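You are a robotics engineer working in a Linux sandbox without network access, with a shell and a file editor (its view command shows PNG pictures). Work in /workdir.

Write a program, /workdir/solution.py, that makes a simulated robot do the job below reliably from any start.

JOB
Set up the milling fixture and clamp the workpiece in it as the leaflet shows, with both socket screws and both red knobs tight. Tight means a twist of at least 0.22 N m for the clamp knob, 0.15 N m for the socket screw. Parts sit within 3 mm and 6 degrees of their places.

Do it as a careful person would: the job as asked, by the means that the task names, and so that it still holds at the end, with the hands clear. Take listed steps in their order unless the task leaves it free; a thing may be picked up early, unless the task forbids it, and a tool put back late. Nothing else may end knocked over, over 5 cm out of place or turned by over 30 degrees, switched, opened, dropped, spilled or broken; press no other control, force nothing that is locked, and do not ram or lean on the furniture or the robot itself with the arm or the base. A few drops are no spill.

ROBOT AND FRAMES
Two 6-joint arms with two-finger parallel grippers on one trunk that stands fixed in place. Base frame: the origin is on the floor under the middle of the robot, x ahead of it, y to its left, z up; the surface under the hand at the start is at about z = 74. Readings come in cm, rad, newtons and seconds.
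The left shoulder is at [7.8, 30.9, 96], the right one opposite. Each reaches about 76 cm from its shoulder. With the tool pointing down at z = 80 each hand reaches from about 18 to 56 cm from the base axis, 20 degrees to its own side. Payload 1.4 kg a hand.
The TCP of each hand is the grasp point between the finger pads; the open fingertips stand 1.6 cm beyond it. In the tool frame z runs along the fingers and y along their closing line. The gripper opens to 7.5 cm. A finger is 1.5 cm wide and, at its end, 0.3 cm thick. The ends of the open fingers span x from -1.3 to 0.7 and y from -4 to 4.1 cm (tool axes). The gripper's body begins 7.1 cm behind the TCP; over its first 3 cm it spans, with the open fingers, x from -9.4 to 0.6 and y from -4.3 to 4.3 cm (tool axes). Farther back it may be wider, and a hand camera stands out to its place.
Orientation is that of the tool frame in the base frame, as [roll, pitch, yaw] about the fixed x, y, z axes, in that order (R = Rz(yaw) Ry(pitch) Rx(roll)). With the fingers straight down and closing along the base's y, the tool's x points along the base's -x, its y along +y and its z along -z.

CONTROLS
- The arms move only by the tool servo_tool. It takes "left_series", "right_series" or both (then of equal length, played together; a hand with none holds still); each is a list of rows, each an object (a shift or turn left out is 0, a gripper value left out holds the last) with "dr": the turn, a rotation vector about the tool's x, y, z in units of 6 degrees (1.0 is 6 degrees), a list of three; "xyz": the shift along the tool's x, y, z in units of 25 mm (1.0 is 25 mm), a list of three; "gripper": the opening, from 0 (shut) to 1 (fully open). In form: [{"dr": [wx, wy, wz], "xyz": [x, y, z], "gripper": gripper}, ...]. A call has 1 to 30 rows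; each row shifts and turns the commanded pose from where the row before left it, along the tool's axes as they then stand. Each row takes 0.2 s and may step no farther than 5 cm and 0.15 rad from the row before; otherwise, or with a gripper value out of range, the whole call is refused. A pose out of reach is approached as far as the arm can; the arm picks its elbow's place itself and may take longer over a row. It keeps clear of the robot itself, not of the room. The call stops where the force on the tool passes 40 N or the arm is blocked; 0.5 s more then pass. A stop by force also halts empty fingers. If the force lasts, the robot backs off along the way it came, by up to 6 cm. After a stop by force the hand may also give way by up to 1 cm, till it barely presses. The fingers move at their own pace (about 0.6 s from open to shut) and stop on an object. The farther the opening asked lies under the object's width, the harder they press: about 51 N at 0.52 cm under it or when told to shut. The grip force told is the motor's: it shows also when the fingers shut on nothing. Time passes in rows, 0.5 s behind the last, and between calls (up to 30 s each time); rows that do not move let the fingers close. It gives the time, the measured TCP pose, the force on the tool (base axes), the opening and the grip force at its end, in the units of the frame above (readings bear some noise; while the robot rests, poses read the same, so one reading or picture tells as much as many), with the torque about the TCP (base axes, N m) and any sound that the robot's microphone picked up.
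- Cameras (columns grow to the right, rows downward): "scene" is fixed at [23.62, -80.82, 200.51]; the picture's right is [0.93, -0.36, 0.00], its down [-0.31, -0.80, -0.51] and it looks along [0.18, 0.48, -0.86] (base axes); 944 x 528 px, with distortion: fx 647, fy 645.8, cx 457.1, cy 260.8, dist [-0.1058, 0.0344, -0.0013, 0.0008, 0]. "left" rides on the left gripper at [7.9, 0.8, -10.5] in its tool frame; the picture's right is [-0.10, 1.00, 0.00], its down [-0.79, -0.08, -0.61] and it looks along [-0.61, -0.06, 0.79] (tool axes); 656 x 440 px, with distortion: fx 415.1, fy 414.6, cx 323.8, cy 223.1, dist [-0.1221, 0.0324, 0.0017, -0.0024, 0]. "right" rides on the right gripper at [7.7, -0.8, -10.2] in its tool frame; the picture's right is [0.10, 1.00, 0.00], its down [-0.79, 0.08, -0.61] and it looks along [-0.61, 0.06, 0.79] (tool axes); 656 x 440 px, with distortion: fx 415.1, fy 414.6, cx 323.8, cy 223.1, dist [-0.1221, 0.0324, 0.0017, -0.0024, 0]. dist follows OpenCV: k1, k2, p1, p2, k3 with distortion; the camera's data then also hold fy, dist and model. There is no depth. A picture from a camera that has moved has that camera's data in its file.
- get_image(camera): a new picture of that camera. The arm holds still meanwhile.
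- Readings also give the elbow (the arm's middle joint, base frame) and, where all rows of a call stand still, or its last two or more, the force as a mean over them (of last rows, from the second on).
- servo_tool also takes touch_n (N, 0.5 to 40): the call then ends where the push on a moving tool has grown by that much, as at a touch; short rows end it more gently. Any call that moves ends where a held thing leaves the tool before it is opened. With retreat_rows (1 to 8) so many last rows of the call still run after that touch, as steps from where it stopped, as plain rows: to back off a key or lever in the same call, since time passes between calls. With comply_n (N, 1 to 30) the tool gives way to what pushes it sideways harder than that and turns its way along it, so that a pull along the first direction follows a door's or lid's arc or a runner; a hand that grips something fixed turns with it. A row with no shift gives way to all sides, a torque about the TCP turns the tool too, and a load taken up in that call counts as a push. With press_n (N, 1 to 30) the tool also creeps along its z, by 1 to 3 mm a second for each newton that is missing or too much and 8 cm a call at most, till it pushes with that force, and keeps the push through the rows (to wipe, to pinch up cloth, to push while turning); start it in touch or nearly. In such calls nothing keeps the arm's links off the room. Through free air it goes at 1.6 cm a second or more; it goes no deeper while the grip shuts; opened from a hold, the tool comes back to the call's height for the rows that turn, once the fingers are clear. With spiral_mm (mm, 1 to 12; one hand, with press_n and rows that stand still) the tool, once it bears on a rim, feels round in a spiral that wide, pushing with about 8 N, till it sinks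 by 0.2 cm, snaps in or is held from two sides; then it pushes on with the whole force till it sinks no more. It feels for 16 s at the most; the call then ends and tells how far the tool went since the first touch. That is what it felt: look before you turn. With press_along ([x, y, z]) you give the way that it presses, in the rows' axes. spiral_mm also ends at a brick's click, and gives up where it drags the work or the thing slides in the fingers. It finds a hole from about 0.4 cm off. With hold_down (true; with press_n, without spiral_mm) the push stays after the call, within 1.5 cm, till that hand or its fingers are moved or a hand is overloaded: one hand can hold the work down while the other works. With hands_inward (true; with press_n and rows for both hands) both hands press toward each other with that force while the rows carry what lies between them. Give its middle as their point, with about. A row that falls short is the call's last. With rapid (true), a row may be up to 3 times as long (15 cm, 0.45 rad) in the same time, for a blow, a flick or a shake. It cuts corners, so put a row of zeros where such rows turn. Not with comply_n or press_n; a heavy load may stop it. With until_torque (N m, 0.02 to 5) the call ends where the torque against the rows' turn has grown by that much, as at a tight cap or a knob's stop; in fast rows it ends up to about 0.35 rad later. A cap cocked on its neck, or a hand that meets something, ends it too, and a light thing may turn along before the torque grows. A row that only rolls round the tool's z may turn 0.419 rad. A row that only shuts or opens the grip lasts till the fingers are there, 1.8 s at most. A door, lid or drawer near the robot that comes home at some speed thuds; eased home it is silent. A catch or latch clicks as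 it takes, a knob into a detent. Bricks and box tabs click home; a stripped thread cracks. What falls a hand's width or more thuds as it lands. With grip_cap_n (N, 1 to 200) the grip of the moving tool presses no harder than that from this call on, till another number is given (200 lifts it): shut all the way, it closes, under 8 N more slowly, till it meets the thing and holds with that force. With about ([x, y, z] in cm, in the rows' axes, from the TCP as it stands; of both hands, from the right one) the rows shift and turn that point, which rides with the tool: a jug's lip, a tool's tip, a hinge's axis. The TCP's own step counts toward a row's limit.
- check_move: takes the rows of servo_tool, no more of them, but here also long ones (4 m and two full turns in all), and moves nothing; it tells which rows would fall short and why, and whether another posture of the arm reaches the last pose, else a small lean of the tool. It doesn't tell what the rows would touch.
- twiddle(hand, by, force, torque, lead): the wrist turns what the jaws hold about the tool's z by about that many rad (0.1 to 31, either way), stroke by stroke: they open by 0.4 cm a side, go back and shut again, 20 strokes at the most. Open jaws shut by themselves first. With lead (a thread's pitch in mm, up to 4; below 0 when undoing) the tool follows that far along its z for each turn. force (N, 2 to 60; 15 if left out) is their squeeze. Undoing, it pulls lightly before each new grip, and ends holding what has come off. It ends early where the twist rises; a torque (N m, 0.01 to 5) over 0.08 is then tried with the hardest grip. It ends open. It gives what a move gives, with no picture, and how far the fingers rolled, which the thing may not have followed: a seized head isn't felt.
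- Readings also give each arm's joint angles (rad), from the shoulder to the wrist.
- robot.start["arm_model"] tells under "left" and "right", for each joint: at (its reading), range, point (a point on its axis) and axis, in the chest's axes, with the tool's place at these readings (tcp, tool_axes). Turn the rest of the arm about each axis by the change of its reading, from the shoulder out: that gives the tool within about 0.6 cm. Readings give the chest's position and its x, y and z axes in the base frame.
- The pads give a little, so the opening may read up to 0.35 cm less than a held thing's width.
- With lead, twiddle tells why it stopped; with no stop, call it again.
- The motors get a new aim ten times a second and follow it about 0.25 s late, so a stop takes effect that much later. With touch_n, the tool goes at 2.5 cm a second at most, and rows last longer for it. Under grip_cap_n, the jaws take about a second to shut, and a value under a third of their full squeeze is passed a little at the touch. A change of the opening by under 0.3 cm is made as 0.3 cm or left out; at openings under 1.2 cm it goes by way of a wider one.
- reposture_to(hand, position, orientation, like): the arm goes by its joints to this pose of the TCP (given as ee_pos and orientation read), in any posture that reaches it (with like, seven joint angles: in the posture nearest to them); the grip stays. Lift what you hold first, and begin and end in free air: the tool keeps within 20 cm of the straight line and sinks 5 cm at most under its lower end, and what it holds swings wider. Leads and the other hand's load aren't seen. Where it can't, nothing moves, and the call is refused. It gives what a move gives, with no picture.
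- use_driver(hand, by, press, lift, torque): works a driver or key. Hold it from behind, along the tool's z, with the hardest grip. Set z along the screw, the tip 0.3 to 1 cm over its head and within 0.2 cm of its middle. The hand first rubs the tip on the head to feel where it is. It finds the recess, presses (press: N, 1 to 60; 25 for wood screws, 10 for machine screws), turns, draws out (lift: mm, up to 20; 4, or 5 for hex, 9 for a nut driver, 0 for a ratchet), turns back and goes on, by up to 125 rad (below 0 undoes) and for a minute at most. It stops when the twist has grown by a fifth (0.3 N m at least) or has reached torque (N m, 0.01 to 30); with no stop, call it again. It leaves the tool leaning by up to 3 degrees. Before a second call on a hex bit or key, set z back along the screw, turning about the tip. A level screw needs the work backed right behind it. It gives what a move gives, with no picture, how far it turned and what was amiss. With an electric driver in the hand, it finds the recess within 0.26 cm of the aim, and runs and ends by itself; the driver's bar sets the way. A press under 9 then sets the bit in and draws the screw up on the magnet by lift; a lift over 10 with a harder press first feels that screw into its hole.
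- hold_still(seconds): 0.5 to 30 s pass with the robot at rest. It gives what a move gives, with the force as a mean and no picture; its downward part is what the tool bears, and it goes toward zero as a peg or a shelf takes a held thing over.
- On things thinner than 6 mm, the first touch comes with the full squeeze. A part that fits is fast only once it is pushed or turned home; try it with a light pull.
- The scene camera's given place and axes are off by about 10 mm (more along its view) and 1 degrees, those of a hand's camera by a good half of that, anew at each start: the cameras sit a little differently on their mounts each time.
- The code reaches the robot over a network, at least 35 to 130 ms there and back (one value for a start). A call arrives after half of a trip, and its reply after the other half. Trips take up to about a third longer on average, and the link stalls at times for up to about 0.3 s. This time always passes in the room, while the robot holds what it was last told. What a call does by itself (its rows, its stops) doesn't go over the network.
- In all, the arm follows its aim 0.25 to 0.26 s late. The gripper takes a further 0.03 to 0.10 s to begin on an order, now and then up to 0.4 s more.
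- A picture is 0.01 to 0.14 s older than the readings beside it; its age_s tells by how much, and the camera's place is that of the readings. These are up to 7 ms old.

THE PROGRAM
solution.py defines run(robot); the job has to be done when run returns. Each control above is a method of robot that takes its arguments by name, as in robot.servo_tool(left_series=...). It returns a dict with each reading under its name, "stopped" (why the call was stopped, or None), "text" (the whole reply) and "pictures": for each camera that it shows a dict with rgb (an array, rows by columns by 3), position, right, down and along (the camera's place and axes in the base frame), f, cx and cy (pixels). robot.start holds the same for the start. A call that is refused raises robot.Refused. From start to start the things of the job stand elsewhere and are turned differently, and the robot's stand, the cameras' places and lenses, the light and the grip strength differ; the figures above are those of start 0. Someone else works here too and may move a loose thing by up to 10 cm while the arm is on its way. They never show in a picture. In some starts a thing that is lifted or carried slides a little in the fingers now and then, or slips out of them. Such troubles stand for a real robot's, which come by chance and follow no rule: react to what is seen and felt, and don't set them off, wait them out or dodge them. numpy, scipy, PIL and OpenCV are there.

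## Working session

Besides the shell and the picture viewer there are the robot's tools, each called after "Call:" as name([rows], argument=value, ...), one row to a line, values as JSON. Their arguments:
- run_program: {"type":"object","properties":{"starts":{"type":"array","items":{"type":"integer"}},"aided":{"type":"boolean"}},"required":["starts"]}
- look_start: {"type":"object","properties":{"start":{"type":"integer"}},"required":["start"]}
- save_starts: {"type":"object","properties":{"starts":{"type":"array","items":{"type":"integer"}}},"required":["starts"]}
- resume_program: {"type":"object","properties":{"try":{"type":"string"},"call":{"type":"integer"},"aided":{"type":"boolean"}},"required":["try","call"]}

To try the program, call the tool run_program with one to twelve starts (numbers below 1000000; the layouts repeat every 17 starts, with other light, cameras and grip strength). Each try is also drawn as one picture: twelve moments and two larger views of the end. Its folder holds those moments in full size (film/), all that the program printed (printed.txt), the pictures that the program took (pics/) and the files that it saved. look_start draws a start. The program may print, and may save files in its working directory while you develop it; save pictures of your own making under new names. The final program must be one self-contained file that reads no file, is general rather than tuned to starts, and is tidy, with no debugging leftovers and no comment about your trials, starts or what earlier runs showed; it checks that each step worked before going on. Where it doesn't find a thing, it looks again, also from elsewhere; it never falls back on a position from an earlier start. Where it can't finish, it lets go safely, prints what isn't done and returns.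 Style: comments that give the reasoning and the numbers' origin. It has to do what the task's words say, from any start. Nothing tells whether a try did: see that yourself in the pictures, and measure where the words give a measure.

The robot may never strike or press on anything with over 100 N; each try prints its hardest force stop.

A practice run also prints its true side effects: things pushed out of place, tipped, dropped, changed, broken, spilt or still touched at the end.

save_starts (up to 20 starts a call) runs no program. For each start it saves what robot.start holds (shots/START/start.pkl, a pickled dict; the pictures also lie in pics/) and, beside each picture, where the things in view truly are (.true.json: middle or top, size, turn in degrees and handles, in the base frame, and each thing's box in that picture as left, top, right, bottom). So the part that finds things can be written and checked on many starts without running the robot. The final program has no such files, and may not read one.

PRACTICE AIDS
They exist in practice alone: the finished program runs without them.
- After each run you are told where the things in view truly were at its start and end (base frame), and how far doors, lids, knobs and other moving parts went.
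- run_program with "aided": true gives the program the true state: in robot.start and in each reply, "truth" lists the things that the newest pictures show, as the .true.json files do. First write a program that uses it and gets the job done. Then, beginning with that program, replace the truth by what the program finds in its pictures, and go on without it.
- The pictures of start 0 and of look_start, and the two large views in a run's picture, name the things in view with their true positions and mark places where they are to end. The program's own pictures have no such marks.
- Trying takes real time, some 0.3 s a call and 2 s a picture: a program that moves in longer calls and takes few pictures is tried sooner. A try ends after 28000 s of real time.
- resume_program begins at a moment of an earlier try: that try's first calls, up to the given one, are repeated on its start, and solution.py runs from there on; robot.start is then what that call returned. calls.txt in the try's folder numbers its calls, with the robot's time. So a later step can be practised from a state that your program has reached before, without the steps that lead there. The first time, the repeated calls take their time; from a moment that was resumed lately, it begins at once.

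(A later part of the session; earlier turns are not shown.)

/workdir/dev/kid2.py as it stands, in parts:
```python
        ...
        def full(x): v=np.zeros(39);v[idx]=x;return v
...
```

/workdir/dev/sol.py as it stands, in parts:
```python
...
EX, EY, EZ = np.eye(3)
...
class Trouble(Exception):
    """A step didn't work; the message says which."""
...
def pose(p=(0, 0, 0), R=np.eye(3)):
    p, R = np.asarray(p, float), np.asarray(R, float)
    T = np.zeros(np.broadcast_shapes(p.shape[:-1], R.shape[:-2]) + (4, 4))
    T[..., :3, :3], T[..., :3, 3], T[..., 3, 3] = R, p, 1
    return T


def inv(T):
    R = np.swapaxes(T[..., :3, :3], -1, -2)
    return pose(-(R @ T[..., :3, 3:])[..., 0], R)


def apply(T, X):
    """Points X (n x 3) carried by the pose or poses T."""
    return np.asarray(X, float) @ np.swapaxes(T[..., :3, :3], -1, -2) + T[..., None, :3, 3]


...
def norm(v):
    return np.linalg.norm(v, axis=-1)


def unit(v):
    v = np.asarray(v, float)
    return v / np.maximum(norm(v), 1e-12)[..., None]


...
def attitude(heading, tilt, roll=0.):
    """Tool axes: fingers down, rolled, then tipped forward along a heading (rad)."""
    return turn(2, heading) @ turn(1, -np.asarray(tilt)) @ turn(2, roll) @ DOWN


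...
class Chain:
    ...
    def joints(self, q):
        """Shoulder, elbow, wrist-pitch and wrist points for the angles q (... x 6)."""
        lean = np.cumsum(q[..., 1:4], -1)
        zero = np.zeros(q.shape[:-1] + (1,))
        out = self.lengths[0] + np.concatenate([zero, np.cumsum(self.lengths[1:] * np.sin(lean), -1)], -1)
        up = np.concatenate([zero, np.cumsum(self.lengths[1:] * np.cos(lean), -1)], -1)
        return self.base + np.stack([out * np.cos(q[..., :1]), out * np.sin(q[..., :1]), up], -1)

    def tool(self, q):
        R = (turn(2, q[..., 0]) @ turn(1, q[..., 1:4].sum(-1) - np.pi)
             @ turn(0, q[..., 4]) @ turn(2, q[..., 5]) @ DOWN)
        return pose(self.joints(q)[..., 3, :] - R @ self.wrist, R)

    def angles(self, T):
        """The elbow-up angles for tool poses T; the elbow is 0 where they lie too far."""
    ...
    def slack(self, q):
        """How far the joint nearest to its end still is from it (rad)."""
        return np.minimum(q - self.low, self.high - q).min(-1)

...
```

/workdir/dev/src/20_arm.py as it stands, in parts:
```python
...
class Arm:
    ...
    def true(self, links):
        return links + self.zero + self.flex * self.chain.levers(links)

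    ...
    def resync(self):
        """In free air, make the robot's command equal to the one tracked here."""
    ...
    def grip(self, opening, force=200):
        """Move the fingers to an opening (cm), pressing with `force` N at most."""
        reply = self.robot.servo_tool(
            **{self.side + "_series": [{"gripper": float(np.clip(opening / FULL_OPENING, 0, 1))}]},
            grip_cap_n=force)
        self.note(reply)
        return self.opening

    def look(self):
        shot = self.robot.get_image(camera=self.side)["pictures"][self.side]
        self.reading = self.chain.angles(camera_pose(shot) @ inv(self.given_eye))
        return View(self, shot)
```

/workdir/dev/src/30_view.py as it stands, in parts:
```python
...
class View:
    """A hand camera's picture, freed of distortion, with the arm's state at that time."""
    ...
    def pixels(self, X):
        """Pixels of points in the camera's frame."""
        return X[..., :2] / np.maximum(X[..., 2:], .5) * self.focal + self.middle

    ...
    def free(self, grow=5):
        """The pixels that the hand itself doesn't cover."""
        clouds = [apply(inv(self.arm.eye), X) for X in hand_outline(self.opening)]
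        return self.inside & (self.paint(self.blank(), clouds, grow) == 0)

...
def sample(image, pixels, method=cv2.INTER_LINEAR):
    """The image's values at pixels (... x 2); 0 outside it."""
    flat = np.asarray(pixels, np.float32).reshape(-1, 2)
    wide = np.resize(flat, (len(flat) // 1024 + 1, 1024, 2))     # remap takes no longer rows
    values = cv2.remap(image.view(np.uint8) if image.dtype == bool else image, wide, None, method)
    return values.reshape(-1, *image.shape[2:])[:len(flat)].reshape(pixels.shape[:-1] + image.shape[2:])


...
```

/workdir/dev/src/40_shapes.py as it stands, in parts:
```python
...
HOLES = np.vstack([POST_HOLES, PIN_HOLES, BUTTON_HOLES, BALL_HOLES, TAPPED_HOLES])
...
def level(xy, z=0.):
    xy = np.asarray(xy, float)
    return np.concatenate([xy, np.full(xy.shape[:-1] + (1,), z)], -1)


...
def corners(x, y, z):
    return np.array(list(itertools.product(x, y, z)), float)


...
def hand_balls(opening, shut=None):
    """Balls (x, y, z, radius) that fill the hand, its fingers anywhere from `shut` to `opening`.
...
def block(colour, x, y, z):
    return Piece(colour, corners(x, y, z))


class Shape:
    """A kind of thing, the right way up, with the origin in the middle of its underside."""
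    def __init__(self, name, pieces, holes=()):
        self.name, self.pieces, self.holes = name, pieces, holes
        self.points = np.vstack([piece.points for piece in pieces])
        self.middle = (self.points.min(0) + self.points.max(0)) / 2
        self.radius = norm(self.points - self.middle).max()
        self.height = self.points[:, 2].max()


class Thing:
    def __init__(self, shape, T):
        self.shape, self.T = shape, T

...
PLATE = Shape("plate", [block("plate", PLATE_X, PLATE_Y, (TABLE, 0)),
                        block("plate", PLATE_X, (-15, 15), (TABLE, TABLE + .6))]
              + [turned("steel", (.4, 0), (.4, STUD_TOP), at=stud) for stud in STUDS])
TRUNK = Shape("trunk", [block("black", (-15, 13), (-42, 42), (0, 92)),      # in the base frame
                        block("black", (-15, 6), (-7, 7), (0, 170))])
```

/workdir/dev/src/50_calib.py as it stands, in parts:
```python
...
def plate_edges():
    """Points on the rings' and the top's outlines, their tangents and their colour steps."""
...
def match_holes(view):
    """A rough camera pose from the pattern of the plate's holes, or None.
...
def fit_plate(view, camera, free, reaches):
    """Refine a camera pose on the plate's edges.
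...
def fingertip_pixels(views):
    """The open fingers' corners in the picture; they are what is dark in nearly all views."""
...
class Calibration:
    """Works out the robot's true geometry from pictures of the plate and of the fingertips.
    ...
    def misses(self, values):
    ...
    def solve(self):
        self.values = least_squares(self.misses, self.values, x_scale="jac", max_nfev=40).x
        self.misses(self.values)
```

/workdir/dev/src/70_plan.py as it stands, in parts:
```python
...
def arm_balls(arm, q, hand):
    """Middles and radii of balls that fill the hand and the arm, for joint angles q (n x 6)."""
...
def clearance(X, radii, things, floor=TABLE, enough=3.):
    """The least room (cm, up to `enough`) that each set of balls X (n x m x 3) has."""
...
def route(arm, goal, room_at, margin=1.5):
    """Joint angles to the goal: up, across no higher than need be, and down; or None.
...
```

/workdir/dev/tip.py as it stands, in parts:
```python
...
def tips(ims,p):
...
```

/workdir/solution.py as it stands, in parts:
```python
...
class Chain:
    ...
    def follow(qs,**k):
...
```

View /workdir/v/a.png

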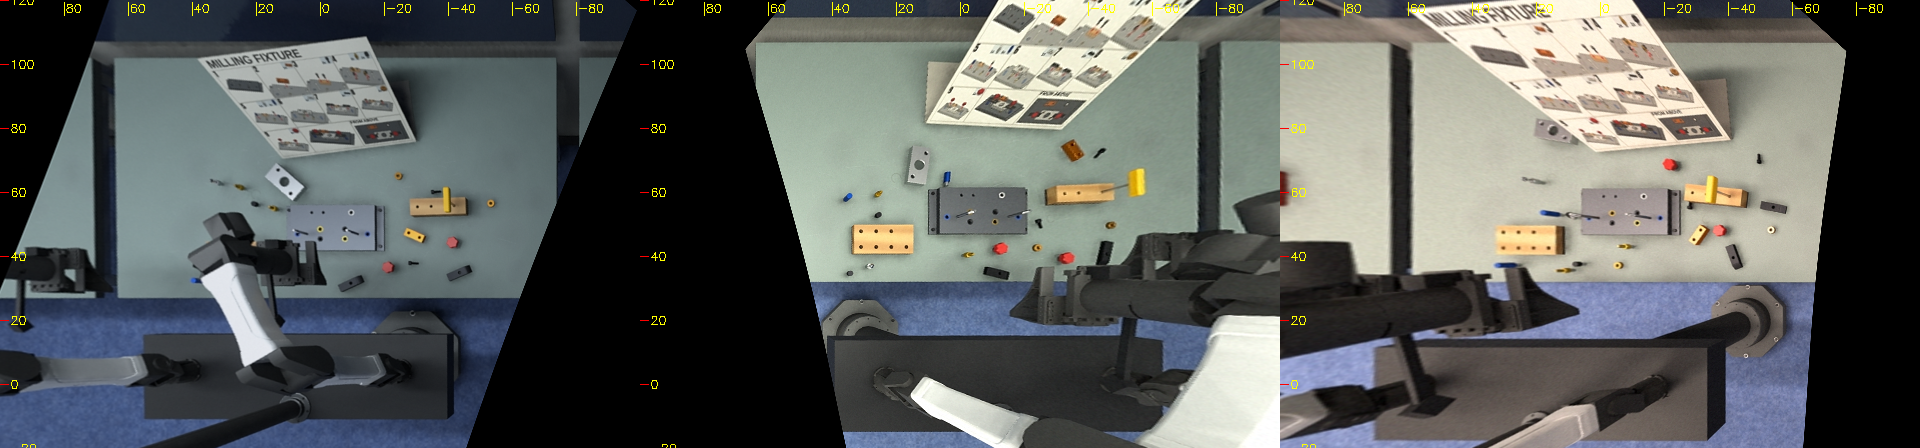

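```bash
cd /workdir && sed -i 's/block("black", (-15, 13), (-42, 42), (0, 92))/block("black", (-15, 14), (-44, 44), (0, 91))/' dev/src/40_shapes.py && cat > dev/src/75_cell.py <<'E'
# --------------------------------------------------------------------------- the two arms at the table

class Cell:
    """The arms and what is known of their surroundings; moves them and takes pictures."""

    def __init__(self, robot):
        self.robot = robot
        self.random = np.random.default_rng(0)
        self.arms = [Arm(robot, side) for side in ("right", "left")]
        self.calibration = Calibration(self.arms)
        self.lens = {arm.side: View(arm, robot.start["pictures"][arm.side]) for arm in self.arms}
        self.plate = Thing(PLATE, pose())
        self.things = []
        self.surveyed = False
        self.working = None                 # the arm that is out over the table

    def other(self, arm):
        return self.arms[arm is self.arms[0]]

    def obstacles(self, arm, without=()):
        fixed = [Thing(TRUNK, arm.stand), Thing(UNSEEN, arm.stand) if not self.surveyed else self.plate]
        return fixed + [thing for thing in self.things if thing not in without and thing is not arm.held]

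    def body(self, arm):
        """An arm as an obstacle for the other one."""
        middles = np.linspace(*apply(arm.stand, arm.chain.joints(arm.q))[1:3], 4)
        pieces = [block("black", *zip(p - 5, p + 5)) for p in middles]
        return [Thing(Shape("arm", pieces), pose()), Thing(HAND, arm.tool())]

    def room(self, arm, q, opening=None, without=()):
        """Clearance of the arm, with what it holds, at joint angles q (n x 6)."""
        balls = hand_balls(arm.opening if opening is None else opening)
        if arm.held:
            balls = np.vstack([balls, np.pad(apply(arm.grasp, arm.held.shape.skin), ((0, 0), (0, 1)))])
        return clearance(*arm_balls(arm, q, balls), self.obstacles(arm, without) + self.body(self.other(arm)))

    def travel(self, arm, goal, without=()):
        way = route(arm, goal, lambda q: self.room(arm, q, without=without))
        if way is None:
            raise Trouble("no free way for the arm")
        if arm.follow(way):
            raise Trouble("the arm was stopped on its way")
        arm.resync()

    def park(self, arm):
        """Put the hand beside the robot, where it is in nobody's way."""
        heading = 1.15 * arm.out
        place = arm.chain.base + 27 * np.array([np.cos(heading), np.sin(heading), 0]) + 4 * EZ
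        self.travel(arm, arm.chain.angles(pose(place, attitude(heading, 0))))

    def go(self, arm, goal, without=()):
        """Travel, after the other arm has made room."""
        if self.working is not arm:
            if self.working:
                self.park(self.working)
            self.working = arm
        self.travel(arm, goal, without)

    def viewpoints(self, arm, targets, distances, tilts, count=1500):
        """Random safe joint angles from which the camera faces one of the targets."""
        between = lambda low, high: self.random.uniform(low, high, count)
        target = targets[self.random.integers(len(targets), size=count)]
        outward = target - apply(arm.stand, [arm.chain.base])
        R = attitude(np.arctan2(outward[:, 1], outward[:, 0]) + between(-.9, .9), between(*tilts), between(-1.3, 1.3))
        # The fingers cover the picture's lower half, so the target is put into the upper one.
        sight = unit(np.c_[between(-.25, .25), between(-.35, -.05), np.ones(count)]) * between(*distances)[:, None]
        sight = apply(arm.eye, sight)
        q = arm.angles(pose(target - (R @ sight[..., None])[..., 0], R))
        q = q[(arm.slack(q) > .1) & (q[:, 2] > .35)]
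        things = self.obstacles(arm)
        return q[clearance(*arm_balls(arm, q, hand_balls(arm.opening)), things) > 2] if len(q) else q

    def sees(self, arm, q, X):
        """Which points the camera would have in its picture, beside the fingers (n x m)."""
        lens = self.lens[arm.side]
        lens.opening = arm.opening
        return sample(lens.free(25), lens.pixels(apply(inv(arm.tool(q) @ arm.eye), X)), cv2.INTER_NEAREST) > 0

    def tour(self, arm, stops):
        """Take a picture at each of the joint angles, always going to the nearest next."""
        stops, views = list(stops), []
        while stops:
            self.go(arm, stops.pop(int(np.argmin([abs(q - arm.goal).max() for q in stops]))))
            views.append(arm.look())
        return views

    def overview(self, arm, times=2):
        """Pictures that show every spot on the arm's half of the table several times."""
        spots = apply(arm.stand, corners(np.arange(22, 82, 3), arm.out * np.arange(-6, 72, 3), [74]))
        spots = spots[norm(spots - apply(arm.stand, [arm.chain.base])) < 84]
        q = self.viewpoints(arm, spots, (28, 46), (-.6, .3), 4000)
        sight = (arm.tool(q) @ arm.eye)[:, None, :3, 3] - spots
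        shown = self.sees(arm, q, spots) & (norm(sight) < 56) & (unit(sight)[..., 2] > .6)
        wanted, stops = np.full(len(spots), times), []
        while (shown @ wanted).max() > 5:
            best = (shown @ wanted).argmax()
            stops.append(q[best])
            wanted = np.maximum(wanted - shown[best], 0)
            shown[abs(q - q[best]).max(1) < .25] = False
        return self.tour(arm, stops)

    def learn_from(self, view):
        """Add a picture to the calibration, if the plate is found in it by its holes."""
        camera = match_holes(view)
        if camera is not None:
            camera, information, good, share = fit_plate(view, camera, view.free(12), (6, 6, 5, 4, 3, 3, 2, 2, 2))
            if good > 90 and share > .55:
                self.calibration.add(view, camera, information)
                return True
        return False

    def calibrate(self, arm, wanted=12):
        """Look at the plate from postures as different as can be."""
        edges = plate_edges()[0][::4]
        for _ in range(3):
            known = [arm.true(links) for links, _, _ in self.calibration.sights[arm.side]]
            missing = max(wanted - len(known), 8 - sum(q[1:4].sum() < 3.1 for q in known))
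            if missing <= 0:
                return
            q = self.viewpoints(arm, level(HOLES[2:6]), (20, 38), (-.2, .8), 5000)
            q = q[self.sees(arm, q, edges).mean(1) > .7]
            stops = []
            for _ in range(missing):
                stops.append(q[norm(q[:, None] - np.array(known + stops + [arm.goal])).min(1).argmax()])
            for view in self.tour(arm, stops):
                self.learn_from(view)
            self.calibration.solve()
        if len(self.calibration.sights[arm.side]) < wanted // 2:
            raise Trouble("the plate can't be seen well enough")

    def get_bearings(self):
        """Take the overview and calibrate both arms; gives the overview's pictures."""
        for arm in sorted(self.arms, key=lambda arm: -arm.out * arm.tool()[1, 3]):
            arm.grip(FULL_OPENING)
            self.park(arm)
        views = []
        for arm in self.arms:
            own = self.overview(arm)
            self.calibration.tips[arm.side] = fingertip_pixels(own)
            if not sum(self.learn_from(view) for view in own) + len(views):
                raise Trouble("the plate isn't found")
            self.calibration.solve()
            self.calibrate(arm)
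            views += own
        return views


E
python3 - <<'E'
p='/workdir/dev/src/40_shapes.py'; s=open(p).read()
s=s.rstrip()+'''
HAND = Shape("hand", [block("black", (-9.4, 1), (-6, 6), (-21, 1.6)), block("black", (0, 10), (-2, 2), (-14, -10))])
# Until it has been looked at, all up to 14 cm over the table or over 62 cm ahead counts as taken.
UNSEEN = Shape("unseen", [block("black", (18, 120), (-120, 120), (0, 88)),
                          block("black", (62, 120), (-120, 120), (0, 170))])


'''
s=s.replace('''        self.height = self.points[:, 2].max()
''','''        self.height = self.points[:, 2].max()
        # Some points all over its outside, for the clearance when it is carried.
        skin = np.vstack([np.linspace(piece.points, np.roll(piece.points, k, 0), 4).reshape(-1, 3)
                          for piece in pieces for k in (1, 2, 4)])
        self.skin = skin[np.unique(np.round(skin / .7), axis=0, return_index=True)[1]]
''')
open(p,'w').write(s)
E
cat > dev/rec.py <<'E'
import pickle, time
np.set_printoptions(precision=2, suppress=True, linewidth=200)
class Rec:
    """dev only: logs replies"""
    def __init__(self, robot):
        self.r=robot; self.Refused=robot.Refused; self.start=robot.start; self.log=[]; self.last=robot.start
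    def __getattr__(self, name):
        if name.startswith('__') or name in ('r','log'): raise AttributeError(name)
        def call(**k):
            try: x=getattr(self.r,name)(**k)
            except self.Refused as e:
                self.log.append((name,k,'REFUSED '+str(e))); print('REFUSED',name,e); raise
            y={a:b for a,b in x.items() if a!='pictures'}
            y['pictures']={c:{a:b for a,b in p.items() if a!='rgb'} for c,p in (x.get('pictures') or {}).items()}
            self.log.append((name,k,y))
            if 't' in x: self.last=x
            self.reply=x
            return x
        return call
    def dump(self): pickle.dump((dict(self.start),self.log),open('log.pkl','wb'))
E
cat > dev/e3.py <<'E'
def run(robot):
    robot=Rec(robot)
    try:
        c=Cell(robot)
        views=c.get_bearings()
        cal=c.calibration
        m=cal.misses(cal.values)
        print(len(views),[len(s) for s in cal.sights.values()],'rms',m[42:].std(),'t',robot.last['t'],time.process_time())
        print(inv(c.arms[0].stand)[:3,3],cal.values[3:])
    finally: robot.dump()
E
cat > dev/build.sh <<'E'
#!/bin/bash
cd /workdir; cat dev/src/*.py "$@" > solution.py; cat dev/src/*.py > dev/sol.py; python3 -m py_compile solution.py
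E
dev/build.sh dev/rec.py dev/e3.py
```

```text
(no output)
```

Call:
run_program(starts=[0], aided=true)

```text
start 0: the program ran to its end; ended at 153 s after 88 calls; force stops 0; side effects: none; picture: runs/011_start0/film.png
truly, at the start (base frame, cm): rest button middle [56.0, 19.0, 75.2], turned -86.0 degrees; rest button middle [43.6, 13.3, 75.2], turned -178.0 degrees; shoulder pin middle [61.1, 23.4, 75.9], turned 106.0 degrees; shoulder pin middle [54.6, 13.0, 75.9], turned 173.0 degrees; heel post middle [32.3, 36.0, 76.1], turned 127.0 degrees; heel post middle [37.0, 10.3, 76.1], turned -26.0 degrees; tooling ball middle [62.5, 30.4, 76.1], turned -54.0 degrees; aluminum workpiece middle [62.9, 9.9, 74.9], turned -131.0 degrees; strap clamp middle [31.6, -9.9, 74.6], turned 115.0 degrees; thick washer middle [56.5, -53.5, 74.4], turned 152.0 degrees; strap clamp middle [34.8, -43.7, 74.6], turned 113.0 degrees; thick washer middle [65.0, -24.8, 74.4], turned -133.0 degrees; setting block middle [46.4, -30.0, 74.8], turned 67.0 degrees; clamp knob middle [36.5, -22.0, 75.2], turned 49.0 degrees; clamp knob middle [44.1, -41.9, 75.2], turned -138.0 degrees; socket screw middle [37.9, -29.4, 74.5], turned -153.0 degrees
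truly, at the end (base frame, cm): rest button middle [56.0, 19.0, 75.2], turned -86.0 degrees; rest button middle [43.6, 13.3, 75.2], turned -178.0 degrees; shoulder pin middle [61.1, 23.4, 75.9], turned 106.0 degrees; shoulder pin middle [54.6, 13.0, 75.9], turned 173.0 degrees; heel post middle [32.3, 36.0, 76.1], turned 127.0 degrees; heel post middle [37.0, 10.3, 76.1], turned -26.0 degrees; tooling ball middle [62.5, 30.4, 76.1], turned -54.0 degrees; aluminum workpiece middle [62.9, 9.9, 74.9], turned -131.0 degrees; strap clamp middle [31.6, -9.9, 74.6], turned 115.0 degrees; thick washer middle [56.5, -53.5, 74.4], turned 152.0 degrees; strap clamp middle [34.8, -43.7, 74.6], turned 113.0 degrees; thick washer middle [65.0, -24.8, 74.4], turned -133.0 degrees; setting block middle [46.4, -30.0, 74.8], turned 67.0 degrees; clamp knob middle [36.5, -22.0, 75.2], turned 49.0 degrees; clamp knob middle [44.1, -41.9, 75.2], turned -138.0 degrees; socket screw middle [37.9, -29.4, 74.5], turned -153.0 degrees
28 [12, 12] rms 1.7896971685010878 t 152.8 4.659550913
[46.57 -4.23 75.52] [ 0.39 -5.33 -0.07  0.51  0.03 -0.01 -0.83  0.24  0.15 -0.    2.82  1.68  3.64  1.77  0.    1.66 -0.42 -2.66  0.64  0.97 -0.23  0.93 -0.28  0.91  0.02 -1.31 -0.08  0.    2.68  0.8   2.02  0.6  -0.
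 -0.07 -0.86  1.38  0.35 -0.04 -0.5 ]
```

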